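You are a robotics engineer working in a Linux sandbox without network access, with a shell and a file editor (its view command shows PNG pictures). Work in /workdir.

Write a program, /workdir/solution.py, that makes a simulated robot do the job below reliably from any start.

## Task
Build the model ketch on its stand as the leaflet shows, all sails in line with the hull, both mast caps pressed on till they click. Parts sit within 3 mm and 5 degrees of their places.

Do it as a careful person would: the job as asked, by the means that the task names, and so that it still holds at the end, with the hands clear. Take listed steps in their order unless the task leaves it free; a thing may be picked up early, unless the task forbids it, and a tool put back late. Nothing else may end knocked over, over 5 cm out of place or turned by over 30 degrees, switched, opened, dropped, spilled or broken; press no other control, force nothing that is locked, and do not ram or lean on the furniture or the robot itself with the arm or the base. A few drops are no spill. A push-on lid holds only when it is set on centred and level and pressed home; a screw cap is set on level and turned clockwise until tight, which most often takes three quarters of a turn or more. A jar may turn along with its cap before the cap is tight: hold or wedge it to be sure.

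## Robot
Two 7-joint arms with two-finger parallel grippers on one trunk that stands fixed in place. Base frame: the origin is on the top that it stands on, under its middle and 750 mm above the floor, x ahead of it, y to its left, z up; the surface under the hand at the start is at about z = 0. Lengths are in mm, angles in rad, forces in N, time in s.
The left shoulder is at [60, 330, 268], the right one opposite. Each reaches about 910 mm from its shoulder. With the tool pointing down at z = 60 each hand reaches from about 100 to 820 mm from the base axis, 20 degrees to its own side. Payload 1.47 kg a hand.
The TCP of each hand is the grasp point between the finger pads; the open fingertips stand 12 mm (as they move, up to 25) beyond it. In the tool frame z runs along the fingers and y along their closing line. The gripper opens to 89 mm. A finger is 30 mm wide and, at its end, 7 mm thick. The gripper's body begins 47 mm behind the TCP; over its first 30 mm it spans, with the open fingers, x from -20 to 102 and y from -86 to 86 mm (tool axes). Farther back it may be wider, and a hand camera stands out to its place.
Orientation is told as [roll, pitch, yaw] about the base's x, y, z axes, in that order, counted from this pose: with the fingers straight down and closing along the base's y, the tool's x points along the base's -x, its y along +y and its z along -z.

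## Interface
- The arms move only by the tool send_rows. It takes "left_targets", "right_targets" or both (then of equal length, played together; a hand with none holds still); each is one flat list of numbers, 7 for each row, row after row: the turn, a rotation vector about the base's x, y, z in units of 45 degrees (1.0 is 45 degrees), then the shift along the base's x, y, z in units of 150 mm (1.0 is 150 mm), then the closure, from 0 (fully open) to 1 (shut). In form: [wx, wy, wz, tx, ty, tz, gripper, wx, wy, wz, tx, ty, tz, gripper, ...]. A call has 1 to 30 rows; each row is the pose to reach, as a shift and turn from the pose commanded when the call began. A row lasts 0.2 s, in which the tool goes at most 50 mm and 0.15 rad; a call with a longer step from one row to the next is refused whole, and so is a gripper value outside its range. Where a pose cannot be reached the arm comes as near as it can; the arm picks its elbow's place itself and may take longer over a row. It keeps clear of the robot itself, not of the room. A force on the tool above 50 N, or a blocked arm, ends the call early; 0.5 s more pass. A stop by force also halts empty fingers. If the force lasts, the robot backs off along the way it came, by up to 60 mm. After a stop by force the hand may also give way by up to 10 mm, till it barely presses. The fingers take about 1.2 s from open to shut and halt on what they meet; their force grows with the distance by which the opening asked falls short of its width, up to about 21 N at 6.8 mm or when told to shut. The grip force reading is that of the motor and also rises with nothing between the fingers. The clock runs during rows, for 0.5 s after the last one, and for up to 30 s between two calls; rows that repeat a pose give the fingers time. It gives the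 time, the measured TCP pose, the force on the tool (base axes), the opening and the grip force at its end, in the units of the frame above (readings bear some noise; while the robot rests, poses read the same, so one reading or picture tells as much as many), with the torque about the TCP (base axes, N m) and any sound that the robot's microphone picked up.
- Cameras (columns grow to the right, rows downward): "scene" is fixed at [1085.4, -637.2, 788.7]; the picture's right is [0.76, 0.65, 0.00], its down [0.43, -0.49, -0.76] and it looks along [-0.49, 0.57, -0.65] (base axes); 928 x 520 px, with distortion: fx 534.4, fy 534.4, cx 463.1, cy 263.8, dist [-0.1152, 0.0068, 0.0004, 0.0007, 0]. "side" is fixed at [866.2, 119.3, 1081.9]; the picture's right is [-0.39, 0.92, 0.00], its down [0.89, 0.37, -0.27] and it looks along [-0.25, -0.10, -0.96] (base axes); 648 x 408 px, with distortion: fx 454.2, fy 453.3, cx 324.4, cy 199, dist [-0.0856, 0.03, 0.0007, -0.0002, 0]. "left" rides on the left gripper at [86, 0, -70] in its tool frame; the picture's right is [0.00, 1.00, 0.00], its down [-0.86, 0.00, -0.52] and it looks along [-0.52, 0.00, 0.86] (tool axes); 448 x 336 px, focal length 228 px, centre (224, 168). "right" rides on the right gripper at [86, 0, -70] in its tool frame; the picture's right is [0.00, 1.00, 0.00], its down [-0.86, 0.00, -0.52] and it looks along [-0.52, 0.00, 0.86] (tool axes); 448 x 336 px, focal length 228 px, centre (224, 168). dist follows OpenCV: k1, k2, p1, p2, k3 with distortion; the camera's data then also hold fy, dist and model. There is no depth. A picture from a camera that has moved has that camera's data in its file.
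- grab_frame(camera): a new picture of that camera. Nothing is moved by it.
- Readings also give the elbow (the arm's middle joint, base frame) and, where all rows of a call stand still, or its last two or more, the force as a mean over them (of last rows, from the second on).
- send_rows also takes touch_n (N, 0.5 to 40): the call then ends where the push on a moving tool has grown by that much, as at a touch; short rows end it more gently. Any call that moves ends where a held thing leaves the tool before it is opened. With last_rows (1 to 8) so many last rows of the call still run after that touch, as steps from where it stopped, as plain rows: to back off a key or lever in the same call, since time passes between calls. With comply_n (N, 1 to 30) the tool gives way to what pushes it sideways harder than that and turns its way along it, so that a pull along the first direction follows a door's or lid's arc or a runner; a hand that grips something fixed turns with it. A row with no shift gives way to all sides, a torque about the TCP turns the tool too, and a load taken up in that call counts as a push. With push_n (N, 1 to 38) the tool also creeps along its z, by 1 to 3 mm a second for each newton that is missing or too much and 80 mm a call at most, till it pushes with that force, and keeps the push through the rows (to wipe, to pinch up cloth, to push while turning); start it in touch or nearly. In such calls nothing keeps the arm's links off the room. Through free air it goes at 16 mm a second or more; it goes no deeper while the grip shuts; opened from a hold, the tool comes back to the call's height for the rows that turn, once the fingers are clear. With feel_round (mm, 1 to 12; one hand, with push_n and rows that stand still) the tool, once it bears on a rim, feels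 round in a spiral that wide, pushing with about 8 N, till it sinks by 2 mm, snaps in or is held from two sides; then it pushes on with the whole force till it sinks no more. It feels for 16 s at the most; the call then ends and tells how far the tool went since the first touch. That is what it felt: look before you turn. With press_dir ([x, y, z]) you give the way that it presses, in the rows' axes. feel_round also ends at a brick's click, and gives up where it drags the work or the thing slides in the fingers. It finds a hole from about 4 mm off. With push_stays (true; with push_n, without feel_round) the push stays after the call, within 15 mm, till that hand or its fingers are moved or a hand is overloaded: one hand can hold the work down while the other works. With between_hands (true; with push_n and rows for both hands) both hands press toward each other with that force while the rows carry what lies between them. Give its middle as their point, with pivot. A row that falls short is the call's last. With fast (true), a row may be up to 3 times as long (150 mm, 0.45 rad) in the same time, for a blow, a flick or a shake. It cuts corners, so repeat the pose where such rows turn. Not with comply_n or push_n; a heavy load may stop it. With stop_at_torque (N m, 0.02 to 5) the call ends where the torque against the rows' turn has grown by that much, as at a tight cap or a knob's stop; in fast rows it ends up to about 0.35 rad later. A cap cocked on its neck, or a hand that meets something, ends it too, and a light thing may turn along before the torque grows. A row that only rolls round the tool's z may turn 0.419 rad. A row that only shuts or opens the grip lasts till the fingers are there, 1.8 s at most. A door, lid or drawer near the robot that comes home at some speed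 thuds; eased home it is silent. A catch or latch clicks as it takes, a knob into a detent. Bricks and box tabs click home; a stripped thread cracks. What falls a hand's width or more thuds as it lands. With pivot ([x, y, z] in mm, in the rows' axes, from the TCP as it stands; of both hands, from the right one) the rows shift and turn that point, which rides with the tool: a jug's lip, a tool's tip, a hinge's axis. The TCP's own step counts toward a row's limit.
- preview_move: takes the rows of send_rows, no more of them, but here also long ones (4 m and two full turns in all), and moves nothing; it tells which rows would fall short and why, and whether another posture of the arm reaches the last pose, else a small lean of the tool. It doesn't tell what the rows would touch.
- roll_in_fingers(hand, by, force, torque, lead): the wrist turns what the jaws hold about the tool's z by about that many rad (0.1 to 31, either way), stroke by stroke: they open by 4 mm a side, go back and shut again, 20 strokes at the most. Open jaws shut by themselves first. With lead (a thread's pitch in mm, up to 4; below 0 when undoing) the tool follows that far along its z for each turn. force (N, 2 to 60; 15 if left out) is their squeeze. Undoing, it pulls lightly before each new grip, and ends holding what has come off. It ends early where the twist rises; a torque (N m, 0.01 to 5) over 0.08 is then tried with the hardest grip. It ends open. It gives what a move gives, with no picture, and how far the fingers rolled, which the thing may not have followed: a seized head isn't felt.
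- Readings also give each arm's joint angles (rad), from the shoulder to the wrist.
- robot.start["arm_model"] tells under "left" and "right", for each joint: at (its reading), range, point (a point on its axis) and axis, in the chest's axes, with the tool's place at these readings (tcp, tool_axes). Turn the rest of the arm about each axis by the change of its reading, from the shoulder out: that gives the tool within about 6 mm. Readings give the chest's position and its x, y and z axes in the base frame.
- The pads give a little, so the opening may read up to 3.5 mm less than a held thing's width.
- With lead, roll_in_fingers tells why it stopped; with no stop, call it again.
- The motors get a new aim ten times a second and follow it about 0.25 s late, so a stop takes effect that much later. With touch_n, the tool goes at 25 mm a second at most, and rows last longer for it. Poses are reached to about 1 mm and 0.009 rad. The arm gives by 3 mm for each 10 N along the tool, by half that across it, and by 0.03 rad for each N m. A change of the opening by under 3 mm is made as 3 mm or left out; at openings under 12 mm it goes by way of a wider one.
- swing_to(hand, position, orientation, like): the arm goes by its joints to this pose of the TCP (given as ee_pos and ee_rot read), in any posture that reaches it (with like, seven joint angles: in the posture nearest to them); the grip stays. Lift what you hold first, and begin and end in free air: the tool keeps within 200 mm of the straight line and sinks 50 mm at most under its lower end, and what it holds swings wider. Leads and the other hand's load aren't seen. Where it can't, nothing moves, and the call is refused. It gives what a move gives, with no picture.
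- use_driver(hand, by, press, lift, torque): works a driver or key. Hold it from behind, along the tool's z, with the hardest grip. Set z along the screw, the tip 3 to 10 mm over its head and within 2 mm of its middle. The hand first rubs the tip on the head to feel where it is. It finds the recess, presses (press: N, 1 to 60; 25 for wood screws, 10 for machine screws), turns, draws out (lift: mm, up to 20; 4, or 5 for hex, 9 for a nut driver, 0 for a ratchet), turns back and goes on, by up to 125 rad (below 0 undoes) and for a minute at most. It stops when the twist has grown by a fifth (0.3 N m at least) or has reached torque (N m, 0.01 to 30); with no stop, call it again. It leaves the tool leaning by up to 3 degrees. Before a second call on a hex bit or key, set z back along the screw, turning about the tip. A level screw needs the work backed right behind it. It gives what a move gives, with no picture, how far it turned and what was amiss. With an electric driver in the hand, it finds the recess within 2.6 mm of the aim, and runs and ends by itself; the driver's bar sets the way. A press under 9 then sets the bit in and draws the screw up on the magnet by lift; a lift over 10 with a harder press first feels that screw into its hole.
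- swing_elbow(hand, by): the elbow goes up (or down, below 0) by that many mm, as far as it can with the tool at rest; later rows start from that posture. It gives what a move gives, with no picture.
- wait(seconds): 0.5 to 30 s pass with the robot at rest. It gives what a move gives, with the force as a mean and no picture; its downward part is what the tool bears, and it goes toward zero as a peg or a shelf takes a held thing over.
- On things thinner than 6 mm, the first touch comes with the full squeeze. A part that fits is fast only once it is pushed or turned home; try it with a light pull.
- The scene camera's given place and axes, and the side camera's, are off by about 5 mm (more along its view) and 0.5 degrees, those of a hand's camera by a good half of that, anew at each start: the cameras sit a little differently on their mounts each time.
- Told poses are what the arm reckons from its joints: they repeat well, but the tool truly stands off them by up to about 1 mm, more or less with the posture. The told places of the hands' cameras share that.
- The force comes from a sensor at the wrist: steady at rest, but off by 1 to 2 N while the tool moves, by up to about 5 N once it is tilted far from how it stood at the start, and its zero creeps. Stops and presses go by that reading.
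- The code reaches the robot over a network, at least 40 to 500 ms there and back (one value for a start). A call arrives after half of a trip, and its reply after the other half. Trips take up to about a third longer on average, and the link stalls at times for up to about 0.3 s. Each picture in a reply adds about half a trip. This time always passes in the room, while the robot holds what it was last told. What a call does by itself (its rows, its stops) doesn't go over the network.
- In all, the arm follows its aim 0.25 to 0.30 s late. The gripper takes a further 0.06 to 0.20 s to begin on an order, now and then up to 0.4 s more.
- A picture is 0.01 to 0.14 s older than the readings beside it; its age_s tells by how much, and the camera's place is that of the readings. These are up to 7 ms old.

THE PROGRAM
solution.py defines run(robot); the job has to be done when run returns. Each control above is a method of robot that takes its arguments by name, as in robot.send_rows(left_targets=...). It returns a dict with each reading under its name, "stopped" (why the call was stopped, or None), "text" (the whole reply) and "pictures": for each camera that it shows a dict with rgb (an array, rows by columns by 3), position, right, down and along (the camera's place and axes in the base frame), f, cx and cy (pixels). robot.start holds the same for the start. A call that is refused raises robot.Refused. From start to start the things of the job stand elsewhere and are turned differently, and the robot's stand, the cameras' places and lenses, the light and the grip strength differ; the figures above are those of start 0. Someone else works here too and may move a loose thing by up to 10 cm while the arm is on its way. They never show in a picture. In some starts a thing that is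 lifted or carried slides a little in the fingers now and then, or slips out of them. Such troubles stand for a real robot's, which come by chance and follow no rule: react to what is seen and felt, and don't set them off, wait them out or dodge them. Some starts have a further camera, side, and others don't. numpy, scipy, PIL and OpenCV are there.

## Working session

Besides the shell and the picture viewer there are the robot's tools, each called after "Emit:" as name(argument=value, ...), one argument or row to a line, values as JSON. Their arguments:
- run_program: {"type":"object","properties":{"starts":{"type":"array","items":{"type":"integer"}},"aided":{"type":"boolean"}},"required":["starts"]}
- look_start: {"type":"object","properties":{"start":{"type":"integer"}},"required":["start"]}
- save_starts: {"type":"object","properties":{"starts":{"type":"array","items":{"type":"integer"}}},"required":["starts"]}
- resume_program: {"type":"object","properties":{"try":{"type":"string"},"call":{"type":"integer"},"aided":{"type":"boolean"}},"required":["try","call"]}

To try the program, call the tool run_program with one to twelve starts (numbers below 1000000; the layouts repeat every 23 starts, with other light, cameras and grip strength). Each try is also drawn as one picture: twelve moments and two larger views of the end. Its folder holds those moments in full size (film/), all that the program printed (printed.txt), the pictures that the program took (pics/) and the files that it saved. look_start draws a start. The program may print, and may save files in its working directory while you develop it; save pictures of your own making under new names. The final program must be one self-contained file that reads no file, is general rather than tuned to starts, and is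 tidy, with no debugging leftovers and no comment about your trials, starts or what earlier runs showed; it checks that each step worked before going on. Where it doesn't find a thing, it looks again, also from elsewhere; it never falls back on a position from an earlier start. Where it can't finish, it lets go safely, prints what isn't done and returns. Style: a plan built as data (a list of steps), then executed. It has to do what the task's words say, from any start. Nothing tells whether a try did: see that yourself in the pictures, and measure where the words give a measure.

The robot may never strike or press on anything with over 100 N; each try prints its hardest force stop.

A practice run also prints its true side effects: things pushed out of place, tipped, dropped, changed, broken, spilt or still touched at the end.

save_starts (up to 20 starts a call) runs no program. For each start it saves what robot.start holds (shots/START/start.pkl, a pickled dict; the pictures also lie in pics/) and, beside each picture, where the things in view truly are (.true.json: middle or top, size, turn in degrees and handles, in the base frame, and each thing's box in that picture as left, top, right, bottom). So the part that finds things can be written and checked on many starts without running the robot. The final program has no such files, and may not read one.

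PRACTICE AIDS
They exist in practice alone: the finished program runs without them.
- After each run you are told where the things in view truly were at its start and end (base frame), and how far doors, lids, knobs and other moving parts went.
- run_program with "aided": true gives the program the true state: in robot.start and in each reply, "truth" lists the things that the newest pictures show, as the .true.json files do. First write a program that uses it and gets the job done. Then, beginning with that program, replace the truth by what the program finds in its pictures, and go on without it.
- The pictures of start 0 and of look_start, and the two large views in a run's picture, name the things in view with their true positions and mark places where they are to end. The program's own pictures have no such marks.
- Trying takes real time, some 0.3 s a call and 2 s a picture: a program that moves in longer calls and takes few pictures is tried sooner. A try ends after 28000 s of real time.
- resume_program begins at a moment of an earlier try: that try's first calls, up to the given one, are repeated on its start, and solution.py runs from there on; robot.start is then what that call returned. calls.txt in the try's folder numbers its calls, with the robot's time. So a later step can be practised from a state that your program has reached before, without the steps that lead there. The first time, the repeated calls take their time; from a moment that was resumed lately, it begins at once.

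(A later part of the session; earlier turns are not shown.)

```bash
cd /workdir; cat dev/p2_parts.py
```

```text
# ---------------------------------------------------------------- the hand

def finger_tip(opening):
    """How far the fingertips stand beyond the TCP."""
    return np.sqrt(55.0 ** 2 - (opening / 2 - 8.9) ** 2) - 30.0


def finger_poses(opening):
    return [turn(EZ, a) @ shift(0, opening / 2, finger_tip(opening)) for a in (0, 180)]


FINGER = Shape(box(-16, 16, 2.5, -37, -3.1, None, 4.5), box(-14.8, 14.8, 1, -36, -1.9, None, 1),
               box(-8.2, 8.2, 3.3, -45, -12.2, None, 10.3),
               Solid([[(x, y, z) for y, z in ((4, -40), (14, -37), (51, -59), (43, -85), (0, -85))] for x in (-18, 18)],
                     drawn=False))
FINGER_BULK = Shape(box(-15.5, 15.5, 3.5, -45, 0, None, 3.5), *FINGER.solids[2:])
PALM = Shape(Solid([rectangle(-24, 24, -50, 50, -45), rectangle(-38, 38, -50, 50, -150)]),
             lathe(0, [(-292, 38), (-150, 38)], None),
             plate([(72, -80), (94, -60), (108, -84), (86, -101)], 15, None),
             plate([(36, -115), (78, -86), (86, -96), (36, -128)], 6, None), spacing=20)


# ---------------------------------------------------------------- the kit (x to the bow, z up, as built)

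@dataclass
class Pinch:
    """Where the pads may bear on a part, and how wide it is there."""
    point: tuple
    width: float
    across: tuple = (0, 1, 0)
    cost: float = 0.0


@dataclass(eq=False)
class Kind:
    """What is known of a part."""
    shape: Shape
    pinches: list = ()
    symmetry: int = 1  # how many turns about its z leave it the same
    entry: float = 0.0  # how far it travels from first meeting its seat till it is home
    way: tuple = (0, 0, -1)  # the direction of that travel
    holder: np.ndarray = None  # its pose in the tray's holder, if it comes in one
    draw: float = 0.0  # how far it has to be drawn up to be clear of that holder
    skews: tuple = (0,)  # by how many degrees the jaws may sit askew on it


def waterline(stern, bow, beam, transom, stem, z):
    u = np.linspace(-1, 1, 21)
    half = np.where(u < 0, beam - (beam - transom) * np.abs(u) ** 2.25, beam - (beam - stem) * np.abs(u) ** 2.6)
    side = np.c_[np.interp(u, (-1, 1), (stern, bow)), -half, np.full(21, z)]
    return np.r_[side, side[::-1] * (1, -1, 1)]


def lens(length, width, z):
    u = np.linspace(-1, 1, 13)
    side = np.c_[u * length, -0.3 - width * (1 - np.abs(u) ** 2.2), np.full(13, z)]
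    return np.r_[side, side[::-1] * (1, -1, 1)]


def mast(height):
    shape = Shape(lathe(0, [(0, 1.7), (4, 3.85), (height - 24, 3.85)], "orange"),
                  lathe(0, [(height - 24, 3.85), (height - 4, 3.85), (height, 1.7)], "white"))
    return shape, [Pinch((0, 0, height - 20), 7.7), Pinch((0, 0, height - 50), 7.7, cost=0.5)]


def sail(height, sheet, colour):
    shape = Shape(lathe(0, [(0, 6.8), (height, 6.8)], colour), mark(circle(0, 0, height, 4.3)), plate(sheet, 1.6, colour))
    return shape, [Pinch((0, 0, height - 12), 13.6), Pinch((0, 0, height - 30), 13.6, cost=0.3)]


def hull_pinches(z, width):
    return [Pinch((x, 0, z), width, cost=abs(x) / 30) for x in (0, -30, 25)]


ROUND = 24
LYING = turn(EY, 90)
RED_TOP = (-142, 154, 27, 11.9, 0.4)
RED_HULL = Shape(
    Solid([waterline(-125, 115, 9, 4, 0.4, 0), waterline(-137, 148, 23.5, 10, 0.4, 15), waterline(*RED_TOP, 25)],
          "red", drawn=False),
    mark(waterline(*RED_TOP, 25)), *[lathe(x, [(25, 3.9), (33.7, 3.9)], "brass") for x in (-70, 60)], spacing=3)
BLUE_HULL = Shape(
    Solid([waterline(*RED_TOP, -22), waterline(-155.3, 163.6, 29.2, 16.9, 2.2, 0)], "deck"),
    box(-148.5, -137.5, 5.5, 0, 12.5, "brass"), mark(rectangle(-147.3, -138.7, -4.3, 4.3, 12.5)),
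    *[lathe(x, [(0, 7.8), (24, 7.8)], "brass") for x in (-95, 50)], *[mark(circle(x, 0, 24, 5.5)) for x in (-95, 50)],
    box(-76, -48, 11, 0, 4, "teak"), lathe(-29, [(0, 2.9), (8.4, 2.9)], "teak"), box(1, 25, 5, 0, 4, "teak"),
    box(69, 83, 7, 0, 4, "teak"), box(93, 113, 4, 0, 16, "brass"), box(116, 120, 6, 0, 10.3, "brass"),
    box(128, 152, 6.5, 0, 10.4, "brass"), spacing=2.5)
RUDDER = Shape(
    box(-3, 3, 3, 0, 14.6, "orange"), box(-27.5, 7.9, 5.9, 14.6, 26, "white"), box(7.9, 31.4, 1.8, 21.4, 25.2, "orange"),
    plate([(-22.6, 14.6), (-34.7, -24.4), (-32.6, -41.3), (-11.7, -41.3), (-11.7, 14.6)], 1.9, "tan"))
BOWSPRIT = Shape(
    Solid([apply(LYING, rectangle(-w, w, -w, w, z)) for z, w in ((0, 2.7), (2, 4), (61, 4))], "orange"),
    lathe(0, [(61, 3.8), (79, 3)], "orange", pose=LYING), lathe(0, [(79, 3), (94.5, 2.5)], "white", pose=LYING))
CABIN = Shape(box(-18.3, 18.3, 15.4, 0, 19.4, "teak"), lathe(0, [(19.4, 3.2), (28, 3.2)], "brass"))
HATCH = Shape(Solid([rectangle(-w, w, -w, w, z) for z, w in ((0, 10.9), (11.8, 10.9), (14, 9.8))], "green"))
DINGHY = Shape(Solid([lens(26.4, 11.2, 0), lens(26, 10.9, 8), lens(22.9, 8.2, 13), lens(20.5, 0.4, 17)], "yellow"))
CASK = Shape(lathe(0, [(0, 7.5), (6, 7.7), (14, 7.7), (20, 7.5)], "oak"))
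BUOY = Shape(lathe(0, [(4.2 * (1 - np.cos(a)), 7.7 + 4.2 * np.sin(a)) for a in np.linspace(0, np.pi, 7)], "buoy"),
             mark(circle(0, 0, 8.4, 4)))
CAP = Shape(lathe(0, [(0, 7.1), (13.1, 7.1), (15.7, 6), (17.6, 4), (18.5, 2.4)], "brass"),
            mark(circle(0, 0, 0, 5.8)[::-1]))
FORESAIL = Shape(box(-8, 8, 2, 0, 21, "canvas"), plate([(-39.4, 23), (99.5, 17), (-39.3, 151.1)], 1.5, "canvas"))

KINDS = {
    "red hull": Kind(RED_HULL, hull_pinches(22, 54), entry=12, skews=(0, -8, 8, -16, 16, -24, 24)),
    "blue hull": Kind(BLUE_HULL, hull_pinches(-3, 57.8), entry=9, skews=(0, -8, 8, -16, 16, -24, 24)),
    "rudder": Kind(RUDDER, [Pinch((-8, 0, 21), 11.8)], entry=12.5, holder=shift(-335, -100, 45), draw=15),
    "bowsprit": Kind(BOWSPRIT, [Pinch((54, 0, 1), 8)], entry=32, way=(-1, 0, 0), holder=shift(277, -100, 14)),
    "cask": Kind(CASK, [Pinch((0, 0, 12), 15.4), Pinch((0, 0, 16), 15.4, cost=1)], ROUND, entry=8.4),
    "cabin": Kind(CABIN, [Pinch((0, 0, 11), 30.8), Pinch((0, 0, 11), 36.6, EX, 1)], 2, entry=5),
    "dinghy": Kind(DINGHY, [Pinch((0, 0, 7), 23.5), Pinch((0, 0, 6), 53, EX, 2)], 2, entry=5),
    "hatch": Kind(HATCH, [Pinch((0, 0, 8), 21.8)], 4, entry=5),
    "lifebuoy": Kind(BUOY, [Pinch((0, 0, 4.2), 23.8)], ROUND, entry=9),
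    "short mast": Kind(*mast(120), ROUND, entry=24, holder=shift(-380, -25, 0), draw=24),
    "long mast": Kind(*mast(196), ROUND, entry=24, holder=shift(410, -25, 0), draw=24),
    "small sail": Kind(*sail(80, [(-6, 11), (-83.5, 12.7), (-56.3, 106.5), (-6, 80)], "tan"), entry=96,
                       holder=shift(-245, 5, 0), draw=80),
    "large sail": Kind(*sail(94, [(-6, 12.4), (-127.6, 15), (-90, 132), (-6, 93)], "tan"), entry=172,
                       holder=shift(-220, 90, 0), draw=94),
    "topsail": Kind(*sail(63, [(-6, 3.3), (-84.1, 41), (-6, 62)], "canvas"), entry=78, holder=shift(410, 90, 0), draw=63),
    "foresail": Kind(FORESAIL, [Pinch((x, 0, z), 3) for x, z in ((15, 80), (35, 60), (-5, 100))], entry=16,
                     holder=shift(270, 10, 0), draw=16),
    "cap": Kind(CAP, [Pinch((0, 0, 8), 14.2)], ROUND, entry=12),
}

BOARD_HEIGHT = 11.0
BOARD = Shape(box(-405, 435, 170, -BOARD_HEIGHT, 0, "grey", -50), spacing=8)
STAND = Shape(box(-99.5, 99.5, 39.6, 0, 17.3, "slate"),
              *[lathe(x, [(17.3, 9.6), (30, 7.7)], "brass") for x in (-45, 45)],
              *[lathe(x, [(30, 3.4), (40.5, 3.4), (42, 2.2)], "brass") for x in (-45, 45)], spacing=3)
HOLDERS = Shape(
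    *[lathe(x, [(0, 13), (24, 13)], "teak", -25) for x in (-380, 410)], box(-342.8, -327.2, 7.6, 0, 57, "teak", -100),
    box(256.7, 283.3, 7.4, 0, 16, "teak", 10), *[box(x - 3, x + 3, 11, 0, 10, "teak", -100) for x in (291, 335)],
    *[lathe(x, [(0, 3.8), (height, 3.8)], "teak", y, drawn=False)
      for x, y, height in ((-245, 5, 60), (-220, 90, 60), (410, 90, 50))])
LEAFLET = Shape(plate([(0, 0), (-130, 256), (-132, 255), (-3, 0)], 205, "white"), spacing=8)
```

```bash
cd /workdir; cat dev/p3_view.py dev/p4_fit.py dev/p5_arm.py
```

```text
# ---------------------------------------------------------------- pictures and fitting

def camera_pose(picture):
    pose = np.eye(4)
    axes = np.array([picture[k] for k in ("right", "down", "along")], float).T
    pose[:3, :3] = Rotation.from_matrix(axes).as_matrix()
    pose[:3, 3] = picture["position"]
    return pose


@dataclass(eq=False)
class Body:
    """A pose that can be fitted: a part, or a camera's mount. It is told in its carrier's frame."""
    pose: np.ndarray
    shape: Shape = None
    name: str = ""
    carrier: str = None


def obscured(eye, points, blockers, place=lambda body: body.pose):
    """Which points lie behind one of the blocking bodies."""
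    hidden = np.zeros(len(points), bool)
    rays = unit(points - eye)
    for other in blockers:
        pose = place(other)
        to_middle = apply(pose, other.shape.middle) - eye
        near = ~hidden & (to_middle @ to_middle - (rays @ to_middle) ** 2 < (other.shape.radius + 3) ** 2)
        if near.any():
            back = inv(pose)
            hidden[near] = other.shape.hides(apply(back, eye), apply(back, points[near]), -1.0 if other.name == "finger" else 0.3)
    return hidden


class View:
    """A picture with its camera: a mount on a tool that stood at a known pose."""

    def __init__(self, picture, mount, tool=np.eye(4), side=None, opening=None):
        self.mount, self.tool, self.side, self.opening = mount, tool, side, opening
        self.focal = np.array([picture["f"], picture.get("fy", picture["f"])], float)
        self.centre = np.array([picture["cx"], picture["cy"]], float) - 0.5
        rgb = np.ascontiguousarray(picture["rgb"])
        if picture.get("dist") is not None:
            matrix = np.array([[self.focal[0], 0, self.centre[0]], [0, self.focal[1], self.centre[1]], [0, 0, 1]])
            rgb = cv2.undistort(rgb, matrix, np.asarray(picture["dist"], float))
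        self.rgb = rgb
        self.size = np.array(rgb.shape[1::-1])
        smooth = cv2.GaussianBlur(rgb.astype(np.float32), (0, 0), 0.7)
        self.image = smooth @ np.float32([[0.17, 0.8, 0], [0.17, -0.8, 0.8], [0.17, 0, -0.8]])
        self.grains = {}

    @property
    def pose(self):
        return self.tool @ self.mount.pose

    def place(self, body):
        """A body's pose in the camera's frame."""
        return inv(self.mount.pose if body.carrier == self.side and self.side else self.pose) @ body.pose

    def pixels(self, points):
        """Pixels of points given in the camera's frame."""
        return points[..., :2] / np.maximum(points[..., 2:], 1e-3) * self.focal + self.centre

    def project(self, points):
        return self.pixels(apply(inv(self.pose), points))

    def inside(self, pixels, border=3):
        return ((pixels > border) & (pixels < self.size - 1 - border)).all(-1)

    def rays(self, pixels):
        flat = (np.asarray(pixels, float) - self.centre) / self.focal
        return unit(np.concatenate([flat, np.ones_like(flat[..., :1])], -1) @ self.pose[:3, :3].T)

    def on_level(self, pixels, z):
        rays, eye = self.rays(pixels), self.pose[:3, 3]
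        return eye + rays * (z - eye[2]) / np.minimum(rays[..., 2:], -1e-3)

    def sample(self, pixels, image=None):
        """The image's values at pixels given as a 2-D array of (u, v)."""
        pixels = pixels.astype(np.float32)
        return cv2.remap(self.image if image is None else image, pixels[..., 0], pixels[..., 1],
                         cv2.INTER_LINEAR, borderMode=cv2.BORDER_REPLICATE)

    def edges(self, body, blockers=()):
        """A body's visible edge samples: index, pixel, normal in the picture and length in pixels."""
        pose = self.place(body)
        index = body.shape.outline(inv(pose)[:3, 3])
        points = apply(pose, body.shape.points[index])
        keep = (points[:, 2] > 20) & self.inside(self.pixels(points))
        index, points = index[keep], points[keep]
        keep = ~obscured(np.zeros(3), points, [b for b in blockers if b is not body], self.place)
        index, points = index[keep], points[keep]
        pixels = self.pixels(points)
        along = self.pixels(points + body.shape.tangents[index] @ pose[:3, :3].T * 0.1) - pixels
        lengths = np.linalg.norm(along, axis=1) * 10 * body.shape.lengths[index]
        return index, pixels, unit(along)[:, ::-1] * (1, -1), lengths

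    def contrast(self, pixels, normals, offsets):
        """The strength of the colour step across edges, at offsets (pixels) along their normals."""
        lines = pixels[:, None] + normals[:, None] * np.asarray(offsets)[None, :, None]
        across, along = 0.5 * normals[:, None], normals[:, None, ::-1] * (1, -1)
        step = sum(self.sample(lines + across + k * along) - self.sample(lines - across + k * along) for k in (-1, 0, 1))
        return np.linalg.norm(step, axis=2) / 3

    def match(self, pixels, normals, reach):
        """For each edge sample, the offset of the likeliest edge in the picture and the trust in it."""
        offsets = np.arange(-reach - 1, reach + 1.01, 0.5)
        strength = self.contrast(pixels, normals, offsets)
        before, here, after = strength[:, :-2], strength[:, 1:-1], strength[:, 2:]
        worth = (here >= before) * (here > after) * here / (here + 8) * np.exp(-0.5 * (offsets[1:-1] / reach) ** 2)
        rows, best = np.arange(len(pixels)), worth.argmax(1)
        a, b, c = before[rows, best], here[rows, best], after[rows, best]
        offset = offsets[best + 1] + 0.25 * np.clip((a - c) / np.minimum(a - 2 * b + c, -1e-6), -1, 1)
        return offset, (worth[rows, best] > 0) * b ** 2 / (b ** 2 + 16)

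    def grain(self, blur):
        """The direction of the edges at each pixel, as the cosine and sine of twice its angle; 0 where there are none."""
        if blur not in self.grains:
            du, dv = (cv2.Sobel(self.image, cv2.CV_32F, k, 1 - k, scale=1 / 8) for k in (1, 0))
            uu, vv, uv = (du * du).sum(2), (dv * dv).sum(2), (du * dv).sum(2)
            grain = np.dstack([uu - vv, 2 * uv]) / (cv2.dilate(uu + vv, np.ones((3, 3))) + 1.5)[..., None]
            self.grains[blur] = cv2.GaussianBlur(grain, (0, 0), blur) * max(1, 0.8 * blur) if blur else grain
        return self.grains[blur]

    def support(self, body, shifts, blockers, blur):
        """The length (pixels) of a body's outline that lies on edges, for each shift of it, and its whole length."""
        index, _, normals, lengths = self.edges(body, [*blockers, *fingers_of(self)] if body.name != "finger" else [])
        if not len(index):
            return np.zeros(len(shifts)), 0.0
        whole, skip = lengths.sum(), 1 + len(index) // 250 if len(shifts) > 1 else 1
        index, normals, lengths = index[::skip], normals[::skip], lengths[::skip]
        place = self.place(body)
        moves = shifts @ (place[:3, :3] @ body.pose[:3, :3].T).T
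        pixels = self.pixels(np.float32(apply(place, body.shape.points[index])) + np.float32(moves)[:, None])
        wanted = np.c_[normals[:, 0] ** 2 - normals[:, 1] ** 2, 2 * normals.prod(1)] * lengths[:, None]
        return self.sample(pixels, self.grain(blur)).reshape(len(shifts), -1) @ wanted.ravel() * whole / lengths.sum(), whole


def fingers_of(view):
    """The two fingers of the hand that carries a view's camera."""
    if view.side is None:
        return []
    return [Body(pose, FINGER, "finger", view.side) for pose in finger_poses(view.opening)]


STILL = np.zeros((1, 3))
first = operator.itemgetter(0)


def grid(reach, step):
    """Shifts that fill a box."""
    axes = [np.arange(-int(r / step), int(r / step) + 1) * step for r in reach]
    return np.stack(np.meshgrid(*axes), -1).reshape(-1, 3)


def agreement(terms, blockers=(), shifts=STILL, blur=0):
    """The share of the bodies' outlines that lies on edges in their views, for each shift of the bodies."""
    found = [view.support(body, shifts, blockers, blur) for view, body in terms]
    return sum(f[0] for f in found) / (sum(f[1] for f in found) + 25)


def fit(terms, free, blockers=(), reaches=(6, 4, 3, 2, 2)):
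    """Moves the free bodies till their edges lie on those in the pictures.

    terms: pairs of view and body. free: for each body, how far it may be off in shift (mm) and
    turn (degrees), in its carrier's axes. Gives the spread that is left for each body.
    """
    bodies = list(free)
    before = [b.pose.copy() for b in bodies]
    pivots = [apply(b.pose, b.shape.middle if b.shape else np.zeros(3)) for b in bodies]
    spread = np.concatenate([free[b] for b in bodies]).astype(float).clip(1e-3)
    change = np.zeros(len(spread))

    def set_pose(k, d):
        bodies[k].pose = about(pivots[k], twist(d)) @ before[k]

    for reach in reaches:
        found = []
        for view, body in terms:
            hiding = [] if body.name == "finger" else [*blockers, *fingers_of(view)]
            index, pixels, normals, lengths = view.edges(body, hiding)
            if len(index):
                offset, trust = view.match(pixels, normals, reach)
                found.append((view, body, body.shape.points[index], pixels + normals * offset[:, None], normals,
                              trust * np.minimum(lengths, 4)))

        def miss(view, body, points, targets, normals, _):
            return ((view.pixels(apply(view.place(body), points)) - targets) * normals).sum(1)

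        for _ in range(2):
            hessian, slope = np.diag(spread ** -2), change / spread ** 2
            for term in found:
                misses = miss(*term)
                jacobian = np.zeros((len(misses), len(change)))
                for k, body in enumerate(bodies):
                    if body is term[1] or body is term[0].mount:
                        for j in range(6):
                            set_pose(k, change[6 * k:6 * k + 6] + 0.01 * np.eye(6)[j])
                            jacobian[:, 6 * k + j] = (miss(*term) - misses) / 0.01
                        set_pose(k, change[6 * k:6 * k + 6])
                weights = 0.5 * term[5] / (1 + (misses / (0.33 * reach)) ** 2) ** 2
                hessian += jacobian.T @ (jacobian * weights[:, None])
                slope = slope + jacobian.T @ (weights * misses)
            change -= np.linalg.solve(hessian, slope)
            for k in range(len(bodies)):
                set_pose(k, change[6 * k:6 * k + 6])
    left = np.sqrt(np.diag(np.linalg.inv(hessian)))
    return {body: left[6 * k:6 * k + 6] for k, body in enumerate(bodies)}


def seek(body, views, blockers, poses, reach, spread, keep=3):
    """Tries a body at each of the poses, shifted within a box, and leaves it where it fits best. Gives its agreement."""
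    terms = [(view, body) for view in views]
    body.pose = poses[0]
    pixel = min(np.linalg.norm(apply(view.place(body), body.shape.middle)) / view.focal[0] for view in views)
    shifts = grid(reach, 1.5 * pixel)
    shun = 0.02 * ((shifts / np.maximum(reach, 1e-3)) ** 2).sum(1)
    tried = []
    for pose in poses:
        body.pose = pose
        scores = agreement(terms, blockers, shifts, 1.0) - shun
        tried.append((scores.max(), shift(*shifts[scores.argmax()]) @ pose))
    fitted = []
    for _, body.pose in sorted(tried, key=first)[-keep:]:
        fit(terms, {body: spread}, blockers, (4, 3, 2, 2))
        fitted.append((agreement(terms, blockers)[0], body.pose))
    score, body.pose = max(fitted, key=first)
    return score


def track(body, views, blockers, spread, reach, turns=((0, 0, 0),)):
    """Fits a body where it is believed to be, unless it fits much better a little way off. Gives its agreement."""
    terms, believed = [(view, body) for view in views], body.pose
    fit(terms, {body: spread}, blockers, (4, 3, 2, 2))
    score, near = agreement(terms, blockers)[0], body.pose
    middle = apply(believed, body.shape.middle)
    poses = [about(middle, turn(np.radians(degrees))) @ believed for degrees in turns]
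    other = seek(body, views, blockers, poses, reach, np.maximum(spread, np.r_[np.abs(reach) / 4, np.ptp(turns, axis=0) / 8]), 2)
    if other > score + 0.05:
        return other
    body.pose = near
    return score


# ---------------------------------------------------------------- the arms

UPPER_ARM, FOREARM, FOREARM_KINK, WRIST_OFFSET, HAND_LENGTH = 297.7, 351.3, np.radians(12.75), 76.0, 246.8
FULL_OPENING = 88.8


def dot(u, v):
    return (u * v).sum(-1, keepdims=True)


class Posture:
    """How an arm with its elbow up stands at tool poses (one, or an array of them)."""

    def __init__(self, shoulder, poses):
        axis = poses[..., :3, 2]
        self.shoulder = shoulder
        self.hub = poses[..., :3, 3] - HAND_LENGTH * axis
        forearm = unit(self.hub - shoulder) * (1, 1, 0)
        for _ in range(6):
            out = unit(forearm - axis * dot(forearm, axis))
            self.wrist = self.hub - WRIST_OFFSET * out
            ahead = unit(self.wrist - shoulder)
            span = dot(self.wrist - shoulder, ahead)
            up = unit(EZ - ahead * ahead[..., 2:])
            along = (UPPER_ARM ** 2 - FOREARM ** 2 + span ** 2) / (2 * span)
            self.elbow = shoulder + ahead * along + up * np.sqrt((UPPER_ARM ** 2 - along ** 2).clip(0))
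            chord = unit(self.wrist - self.elbow)
            forearm = chord * np.cos(FOREARM_KINK) + unit(chord * dot(up, chord) - up) * np.sin(FOREARM_KINK)
        self.span = span[..., 0]
        self.bend = np.degrees(np.arccos(dot(forearm, axis).clip(-1, 1)))[..., 0]
        x = poses[..., :3, 0]
        self.wind = np.degrees(np.arctan2(dot(np.cross(out, x), axis), dot(out, x)))[..., 0]
        self.roll = np.degrees(np.arccos(dot(unit(np.cross(forearm, axis)), np.cross(up, ahead)).clip(-1, 1)))[..., 0]

    def possible(self, slack=0):
        return ((self.span < 636 + slack) & (self.span > 230 - slack) & (self.bend > 18 - slack) & (self.bend < 160 + slack)
                & (self.roll < 95 + slack))

    @property
    def strain(self):
        """A cost that grows toward the arm's limits, and is infinite beyond them."""
        cost = ((self.span - 590).clip(0) / 25) ** 2 + ((np.abs(self.wind) - 125).clip(0) / 20) ** 2
        cost += ((40 - self.bend).clip(0) / 15) ** 2 + (self.roll / 60) ** 2
        return np.where(self.possible() & (np.abs(self.wind) < 162), cost, np.inf)


def closure_for(opening):
    return float(np.clip(1 - opening / FULL_OPENING, 0, 1))


class Arm:
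    """One arm with its gripper and its camera."""

    def __init__(self, robot, side):
        self.robot, self.side = robot, side
        joint = robot.start["arm_model"][side]["point"][0]
        self.shoulder = np.asarray(robot.start["chest position"]) + joint
        self.read(robot.start)
        self.closure = closure_for(self.opening)
        self.told_mount = inv(self.pose) @ camera_pose(robot.start["pictures"][side])
        self.mount = Body(self.told_mount.copy())
        self.held = None

    def read(self, reply):
        def reading(name):
            return np.asarray(reply[f"{self.side}_{name}"], float)

        self.pose = shift(*reading("ee_pos"))
        self.pose[:3, :3] = Rotation.from_euler("xyz", reading("ee_rot")).as_matrix()
        self.pose = self.pose @ TOOL_DOWN
        self.opening, self.force = float(reading("opening")), reading("ft_force")
        self.wind = np.degrees(reading("joint angles")[6]) * (1 if self.side == "right" else -1)
        self.elbow, self.reply = reading("elbow"), reply

    def send(self, poses, **options):
        """Plays up to 30 poses as rows. Tells why they were stopped, if they were."""
        rows = [[*rotvec(pose @ inv(self.pose)) * 4 / np.pi, *(pose - self.pose)[:3, 3] / 150, self.closure]
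                for pose in poses]
        self.read(self.robot.send_rows(**{f"{self.side}_targets": np.ravel(rows).tolist()}, **options))
        return self.reply["stopped"]

    def play(self, poses, **options):
        for start in range(0, len(poses), 30):
            stopped = self.send(poses[start:start + 30], **options)
            if stopped:
                return stopped
        return None

    def follow(self, waypoints, step=40.0, **options):
        """Goes through poses on straight lines."""
        poses, last = [], self.pose
        for pose in waypoints:
            distance, degrees = gap(last, pose)
            count = int(max(distance / step, degrees / 7.5)) + 1
            poses += [between(last, pose, (k + 1) / count) for k in range(count)]
            last = pose
        return self.play(poses, **options)

    def grip(self, opening):
        self.closure = closure_for(opening)
        self.send([self.pose])

    def view(self, picture):
        return View(picture, self.mount, camera_pose(picture) @ inv(self.told_mount), self.side, self.opening)

    def look(self):
        return self.view(self.robot.grab_frame(camera=self.side)["pictures"][self.side])
```

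```bash
cd /workdir; cat dev/p6_plan.py
```

```text
# ---------------------------------------------------------------- planning

class Setback(Exception):
    """Something did not go as planned; it may be worth another try."""


def ground(tray, points):
    """The height of the board or the table under points."""
    on_board = (np.abs(apply(inv(tray), points) - BOARD.middle)[..., :2] < BOARD.size[:2] / 2).all(-1)
    return tray[2, 3] - BOARD_HEIGHT * ~on_board


@cache
def hand_corners(opening):
    return np.concatenate([PALM.corners] + [apply(pose, FINGER_BULK.corners) for pose in finger_poses(opening)])


class Room:
    """What stands in the way: the skins of bodies, the board, the table and the wall beside it."""

    def __init__(self, tray, bodies):
        self.tray = tray
        rim = apply(tray, np.concatenate([np.linspace(a, b, 280) for a, b in zip(BOARD.corners[4:], BOARD.corners[[5, 6, 7, 4]])]))
        points = np.concatenate([rim] + [apply(body.pose, body.shape.skin[0]) for body in bodies])
        self.points = points[np.argsort(points[:, 2])]
        self.tall = self.points[self.points[:, 2] > 60][::6]

    def near(self, corners):
        low, high = corners.min(0) - FAR, corners.max(0) + FAR
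        points = self.points[np.searchsorted(self.points[:, 2], low[2]):]
        points = points[(points[:, 0] > low[0]) & (points[:, 0] < high[0])]
        return points[(points[:, 1] > low[1]) & (points[:, 1] < high[1]) & (points[:, 2] < high[2])]

    def bounds(self, corners):
        return min((corners[:, 2] - ground(self.tray, corners)).min(), WALL - (corners[:, 1] - self.tray[1, 3]).max())

    def clearance(self, pose, shape):
        corners = apply(pose, shape.corners)
        return min(self.bounds(corners), shape.distance(apply(inv(pose), self.near(corners))))

    def hand_clearance(self, tool, opening):
        corners = apply(tool, hand_corners(opening))
        return min(self.bounds(corners), hand_distance(apply(inv(tool), self.near(corners)), opening))

    def arm_clearance(self, shoulder, tools):
        posture = Posture(shoulder, tools)
        least = FAR
        joints = (np.broadcast_to(shoulder, posture.hub.shape), posture.elbow, posture.wrist, posture.hub)
        for starts, ends, radius in zip(joints, joints[1:], (60, 52, 42)):
            for a, b in zip(starts, ends):
                points = self.tall[np.searchsorted(self.tall[:, 2], min(a[2], b[2]) - radius - FAR):] - a
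                if len(points):
                    along = (points @ (b - a) / ((b - a) @ (b - a))).clip(0, 1)
                    least = min(least, np.linalg.norm(points - along[:, None] * (b - a), axis=1).min() - radius)
        return least


def hand_distance(points, opening):
    """How near points, given in the tool's frame, come to the hand. The palm is given a wider berth."""
    folded = points[np.abs(points[:, 0]) < 18 + FAR]
    folded[:, 1] = np.abs(folded[:, 1])
    least = FINGER_BULK.distance(folded - (0, opening / 2, finger_tip(opening)))
    return least if least < 0 else min(least, PALM.distance(points) - 2)


def leg(shoulder, start, end, wind):
    """Poses on a straight line, with the last joint turning evenly so that it never passes its stop."""
    winds = Posture(shoulder, np.array([start, end])).wind
    winds[0] += 360 * np.round((wind - winds[0]) / 360)
    lean = align(start[:3, 2], end[:3, 2])
    count = int(max(gap(start, end)[0] / 18, abs(winds[1] - winds[0]) / 3.5, gap(start, end)[1] / 3.5)) + 1
    shares = np.arange(1, count + 1) / count
    poses = np.array([turn(rotvec(lean) * s) @ start for s in shares])
    poses[:, :3, 3] = start[:3, 3] + (end[:3, 3] - start[:3, 3]) * shares[:, None]
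    rolls = winds[0] + (winds[1] - winds[0]) * shares - Posture(shoulder, poses).wind
    return [pose @ turn(EZ, roll) for pose, roll in zip(poses, rolls)], winds[1]


def route(arm, goal, room, opening):
    """A free way for the hand and what it holds, as a list of legs; None if there is none."""
    def clearance(pose):
        load = room.clearance(pose @ arm.held.pose, arm.held.shape) if arm.held else FAR
        return min(load, room.hand_clearance(pose, opening))

    def raised(pose, height):
        pose = shift(z=max(0, height - pose[2, 3])) @ pose
        inward = unit((arm.shoulder - pose[:3, 3]) * (1, 1, 0))
        for _ in range(15):
            if Posture(arm.shoulder, pose).span < 632:
                break
            pose = shift(*10 * inward) @ pose
        return pose

    def detours():
        yield []
        for height in range(int(min(arm.pose[2, 3], goal[2, 3])) + 40, 520, 40):
            yield [raised(arm.pose, height), raised(goal, height)]
        dice = np.random.default_rng(0)
        for _ in range(150):
            height, aside = dice.uniform(200, 480), dice.normal(0, 60, (2, 3)) * (1, 1, 0)
            yield [raised(shift(*move) @ pose, height) for move, pose in zip(aside, (arm.pose, goal))]

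    ends = [(pose, clearance(pose)) for pose in (arm.pose, goal)]
    links = min(5, room.arm_clearance(arm.shoulder, np.array([arm.pose, goal]))) - 1
    for vias in detours():
        legs, last, wind = [], arm.pose, arm.wind
        for stop in [*vias, goal]:
            if max(gap(last, stop)) > 0.01 or stop is goal:
                poses, wind = leg(arm.shoulder, last, stop, wind)
                legs.append(poses)
                last = stop
        poses = np.concatenate(legs)
        if not Posture(arm.shoulder, poses[2:]).possible(8).all() or room.arm_clearance(arm.shoulder, poses[::2]) < links:
            continue
        if all(clearance(pose) >= min(15, *(c - 1 + 0.2 * max(0, gap(pose, end)[0] - 50) for end, c in ends)) for pose in poses):
            return legs
    return None


def stack(function, values):
    return np.array([function(value) for value in values])


@cache
def grasps_of(kind):
    """Every way to hold a part: the tool's pose in the part's frame, the pinch and a cost."""
    found = []
    for pinch in kind.pinches:
        frame = shift(*pinch.point) @ align(EY, pinch.across) @ TOOL_DOWN
        for flip, lean, skew in itertools.product((0, 180), np.arange(-150, 151, 7.5), kind.skews):
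            turned = frame @ turn(EZ, flip) @ turn(EY, lean) @ turn(EX, skew)
            for depth, offset in itertools.product((16, 12, 9, 7, 5.5, 4, 3), (0, -5, 5, -10, 10)):
                bite = depth - pinch.width / 2 * abs(np.sin(np.radians(skew)))
                if bite >= 3:
                    cost = pinch.cost + abs(skew) / 3 + (offset / 8) ** 2 + (max(0, 13 - bite) / 5) ** 2
                    found.append((turned @ shift(offset, 0, depth - finger_tip(pinch.width)), pinch, cost))
    poses, pinches, costs = zip(*found)
    return np.array(poses), pinches, np.array(costs)


@dataclass
class Transfer:
    """How one arm takes a part from where it is to where it is to go."""
    arm: Arm
    pinch: Pinch
    grasp: np.ndarray  # the tool in the part's frame
    first: np.ndarray  # the like pose of the part that is taken as its own, from its present one
    last: np.ndarray  # the like pose that it is brought to, from the goal
    opening: float
    cost: float


class Station:
    """One end of a transfer: the costs of holding a part at a pose with each grasp and each like turn."""

    def __init__(self, arm, room, kind, pose, travel, grasps, widths, spares):
        self.arm, self.room, self.kind, self.pose, self.travel = arm, room, kind, pose, travel
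        self.grasps, self.widths, self.spares = grasps, widths, spares
        self.turns = stack(lambda k: turn(EZ, 360 * k / kind.symmetry), range(kind.symmetry))
        self.costs = np.full((len(grasps), len(self.turns)), np.inf)
        self.openings = {}
        tips = np.stack([np.c_[np.full(len(widths), x), y * widths / 2, finger_tip(widths)] for x in (-15.5, 15.5) for y in (-1, 1)], 1)
        for k, like in enumerate(self.turns):
            tools = pose @ like @ grasps
            tilt = np.degrees(np.arccos(-tools[:, 2, 2].clip(-1, 1)))
            good = np.flatnonzero(tilt < 70)
            corners = tips[good] @ tools[good, :3, :3].transpose(0, 2, 1) + tools[good, None, :3, 3]
            height = (corners[..., 2] - ground(room.tray, corners)).min(1)
            good = good[height >= 0.8]
            drawn = tools[good]
            drawn[:, :3, 3] += travel
            strain = np.maximum(Posture(arm.shoulder, tools[good]).strain, Posture(arm.shoulder, drawn).strain)
            self.costs[good, k] = strain + (tilt[good] / 35) ** 2

    def examine(self, g, k):
        """Adds to a cost what it lacks for want of room. Tells whether that was still to do."""
        if (g, k) in self.openings:
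            return False
        tool, width = self.pose @ self.turns[k] @ self.grasps[g], self.widths[g]
        backs = [tool @ shift(z=-back) for back in (0, 15, 35, BACK_OFF)]
        draws = [shift(*self.travel * s) @ tool for s in np.linspace(0, 1, int(np.linalg.norm(self.travel) / 20) + 2)[1:]]
        extra, self.openings[g, k] = np.inf, None
        for spare, cost in self.spares:
            opening, least = min(FULL_OPENING, max(14, width + spare)), FAR
            for pose, jaws in [(p, opening) for p in backs] + [(p, width) for p in draws]:
                least = min(least, self.room.hand_clearance(pose, jaws))
                if least < 0.8:
                    break
            if least >= 0.8 and cost + (max(0, 4 - least) / 2.2) ** 2 < extra:
                extra, self.openings[g, k] = cost + (max(0, 4 - least) / 2.2) ** 2, opening
        if extra < np.inf:
            poses = np.array(backs + draws)
            links = self.room.arm_clearance(self.arm.shoulder, poses)
            extra += ((FAR - links) / 15) ** 2 if links > 0 and Posture(self.arm.shoulder, poses).possible().all() else np.inf
        self.costs[g, k] += extra
        return True


BACK_OFF = 60.0
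WALL = 740.0
TAKING, LEAVING = ((18, 0), (9, 1)), ((9, 0),)


def drawing(kind, pose, distance):
    """The shift that takes a part at a pose out of its seat."""
    return -pose[:3, :3] @ kind.way * distance


def plan_transfer(arm, room, kind, pose, lift, goal, entry, limit):
    """The cheapest way for an arm to bring a part from a pose to a goal; None if there is none below the limit."""
    grasps, pinches, costs = grasps_of(kind)
    widths, costs, checked = np.array([pinch.width for pinch in pinches]), costs.copy(), set()
    take = Station(arm, room, kind, pose, EZ * lift, grasps, widths, TAKING)
    leave = Station(arm, room, kind, goal, entry, grasps, widths, LEAVING)
    totals = costs + take.costs.min(1) + leave.costs.min(1)
    while True:
        g = totals.argmin()
        i, j = take.costs[g].argmin(), leave.costs[g].argmin()
        if totals[g] >= limit:
            return None
        if g not in checked:
            checked.add(g)
            own = apply(inv(grasps[g]), kind.shape.skin[0])
            if hand_distance(own, widths[g] + 6) < 1:
                costs[g] = np.inf
        elif not (take.examine(g, i) or leave.examine(g, j)):
            return Transfer(arm, pinches[g], grasps[g], take.turns[i], leave.turns[j], take.openings[g, i], totals[g])
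        totals[g] = costs[g] + take.costs[g].min() + leave.costs[g].min()


def viewpoints(arm, target, distance, earlier):
    """Tool poses that aim the camera at a point, with their costs; directions taken earlier are shunned."""
    choices = list(itertools.product(range(0, 360, 30), (-15, 0, 15, 30, 45), (1, 1.3, 1.7, 2.2)))
    poses = stack(lambda c: turn(EZ, c[0]) @ turn(EY, c[1]) @ TOOL_DOWN, choices)
    cameras, scales = poses @ arm.mount.pose, np.array(choices)[:, 2]
    poses[:, :3, 3] = target - cameras[:, :3, 2] * distance * scales[:, None] - cameras[:, :3, 3]
    posture = Posture(arm.shoulder, poses)
    costs = posture.strain + 4 * (scales - 1) + np.abs(posture.wind - arm.wind) / 150 + 3 * (1 + cameras[:, 2, 2])
    costs += np.linalg.norm(poses[:, :3, 3] - arm.pose[:3, 3], axis=1) / 300
    for eye in earlier:
        costs += 6 * (1 - np.degrees(np.arccos((cameras[:, :3, 2] @ unit(target - eye)).clip(-1, 1))) / 45).clip(0)
    return poses, costs
```

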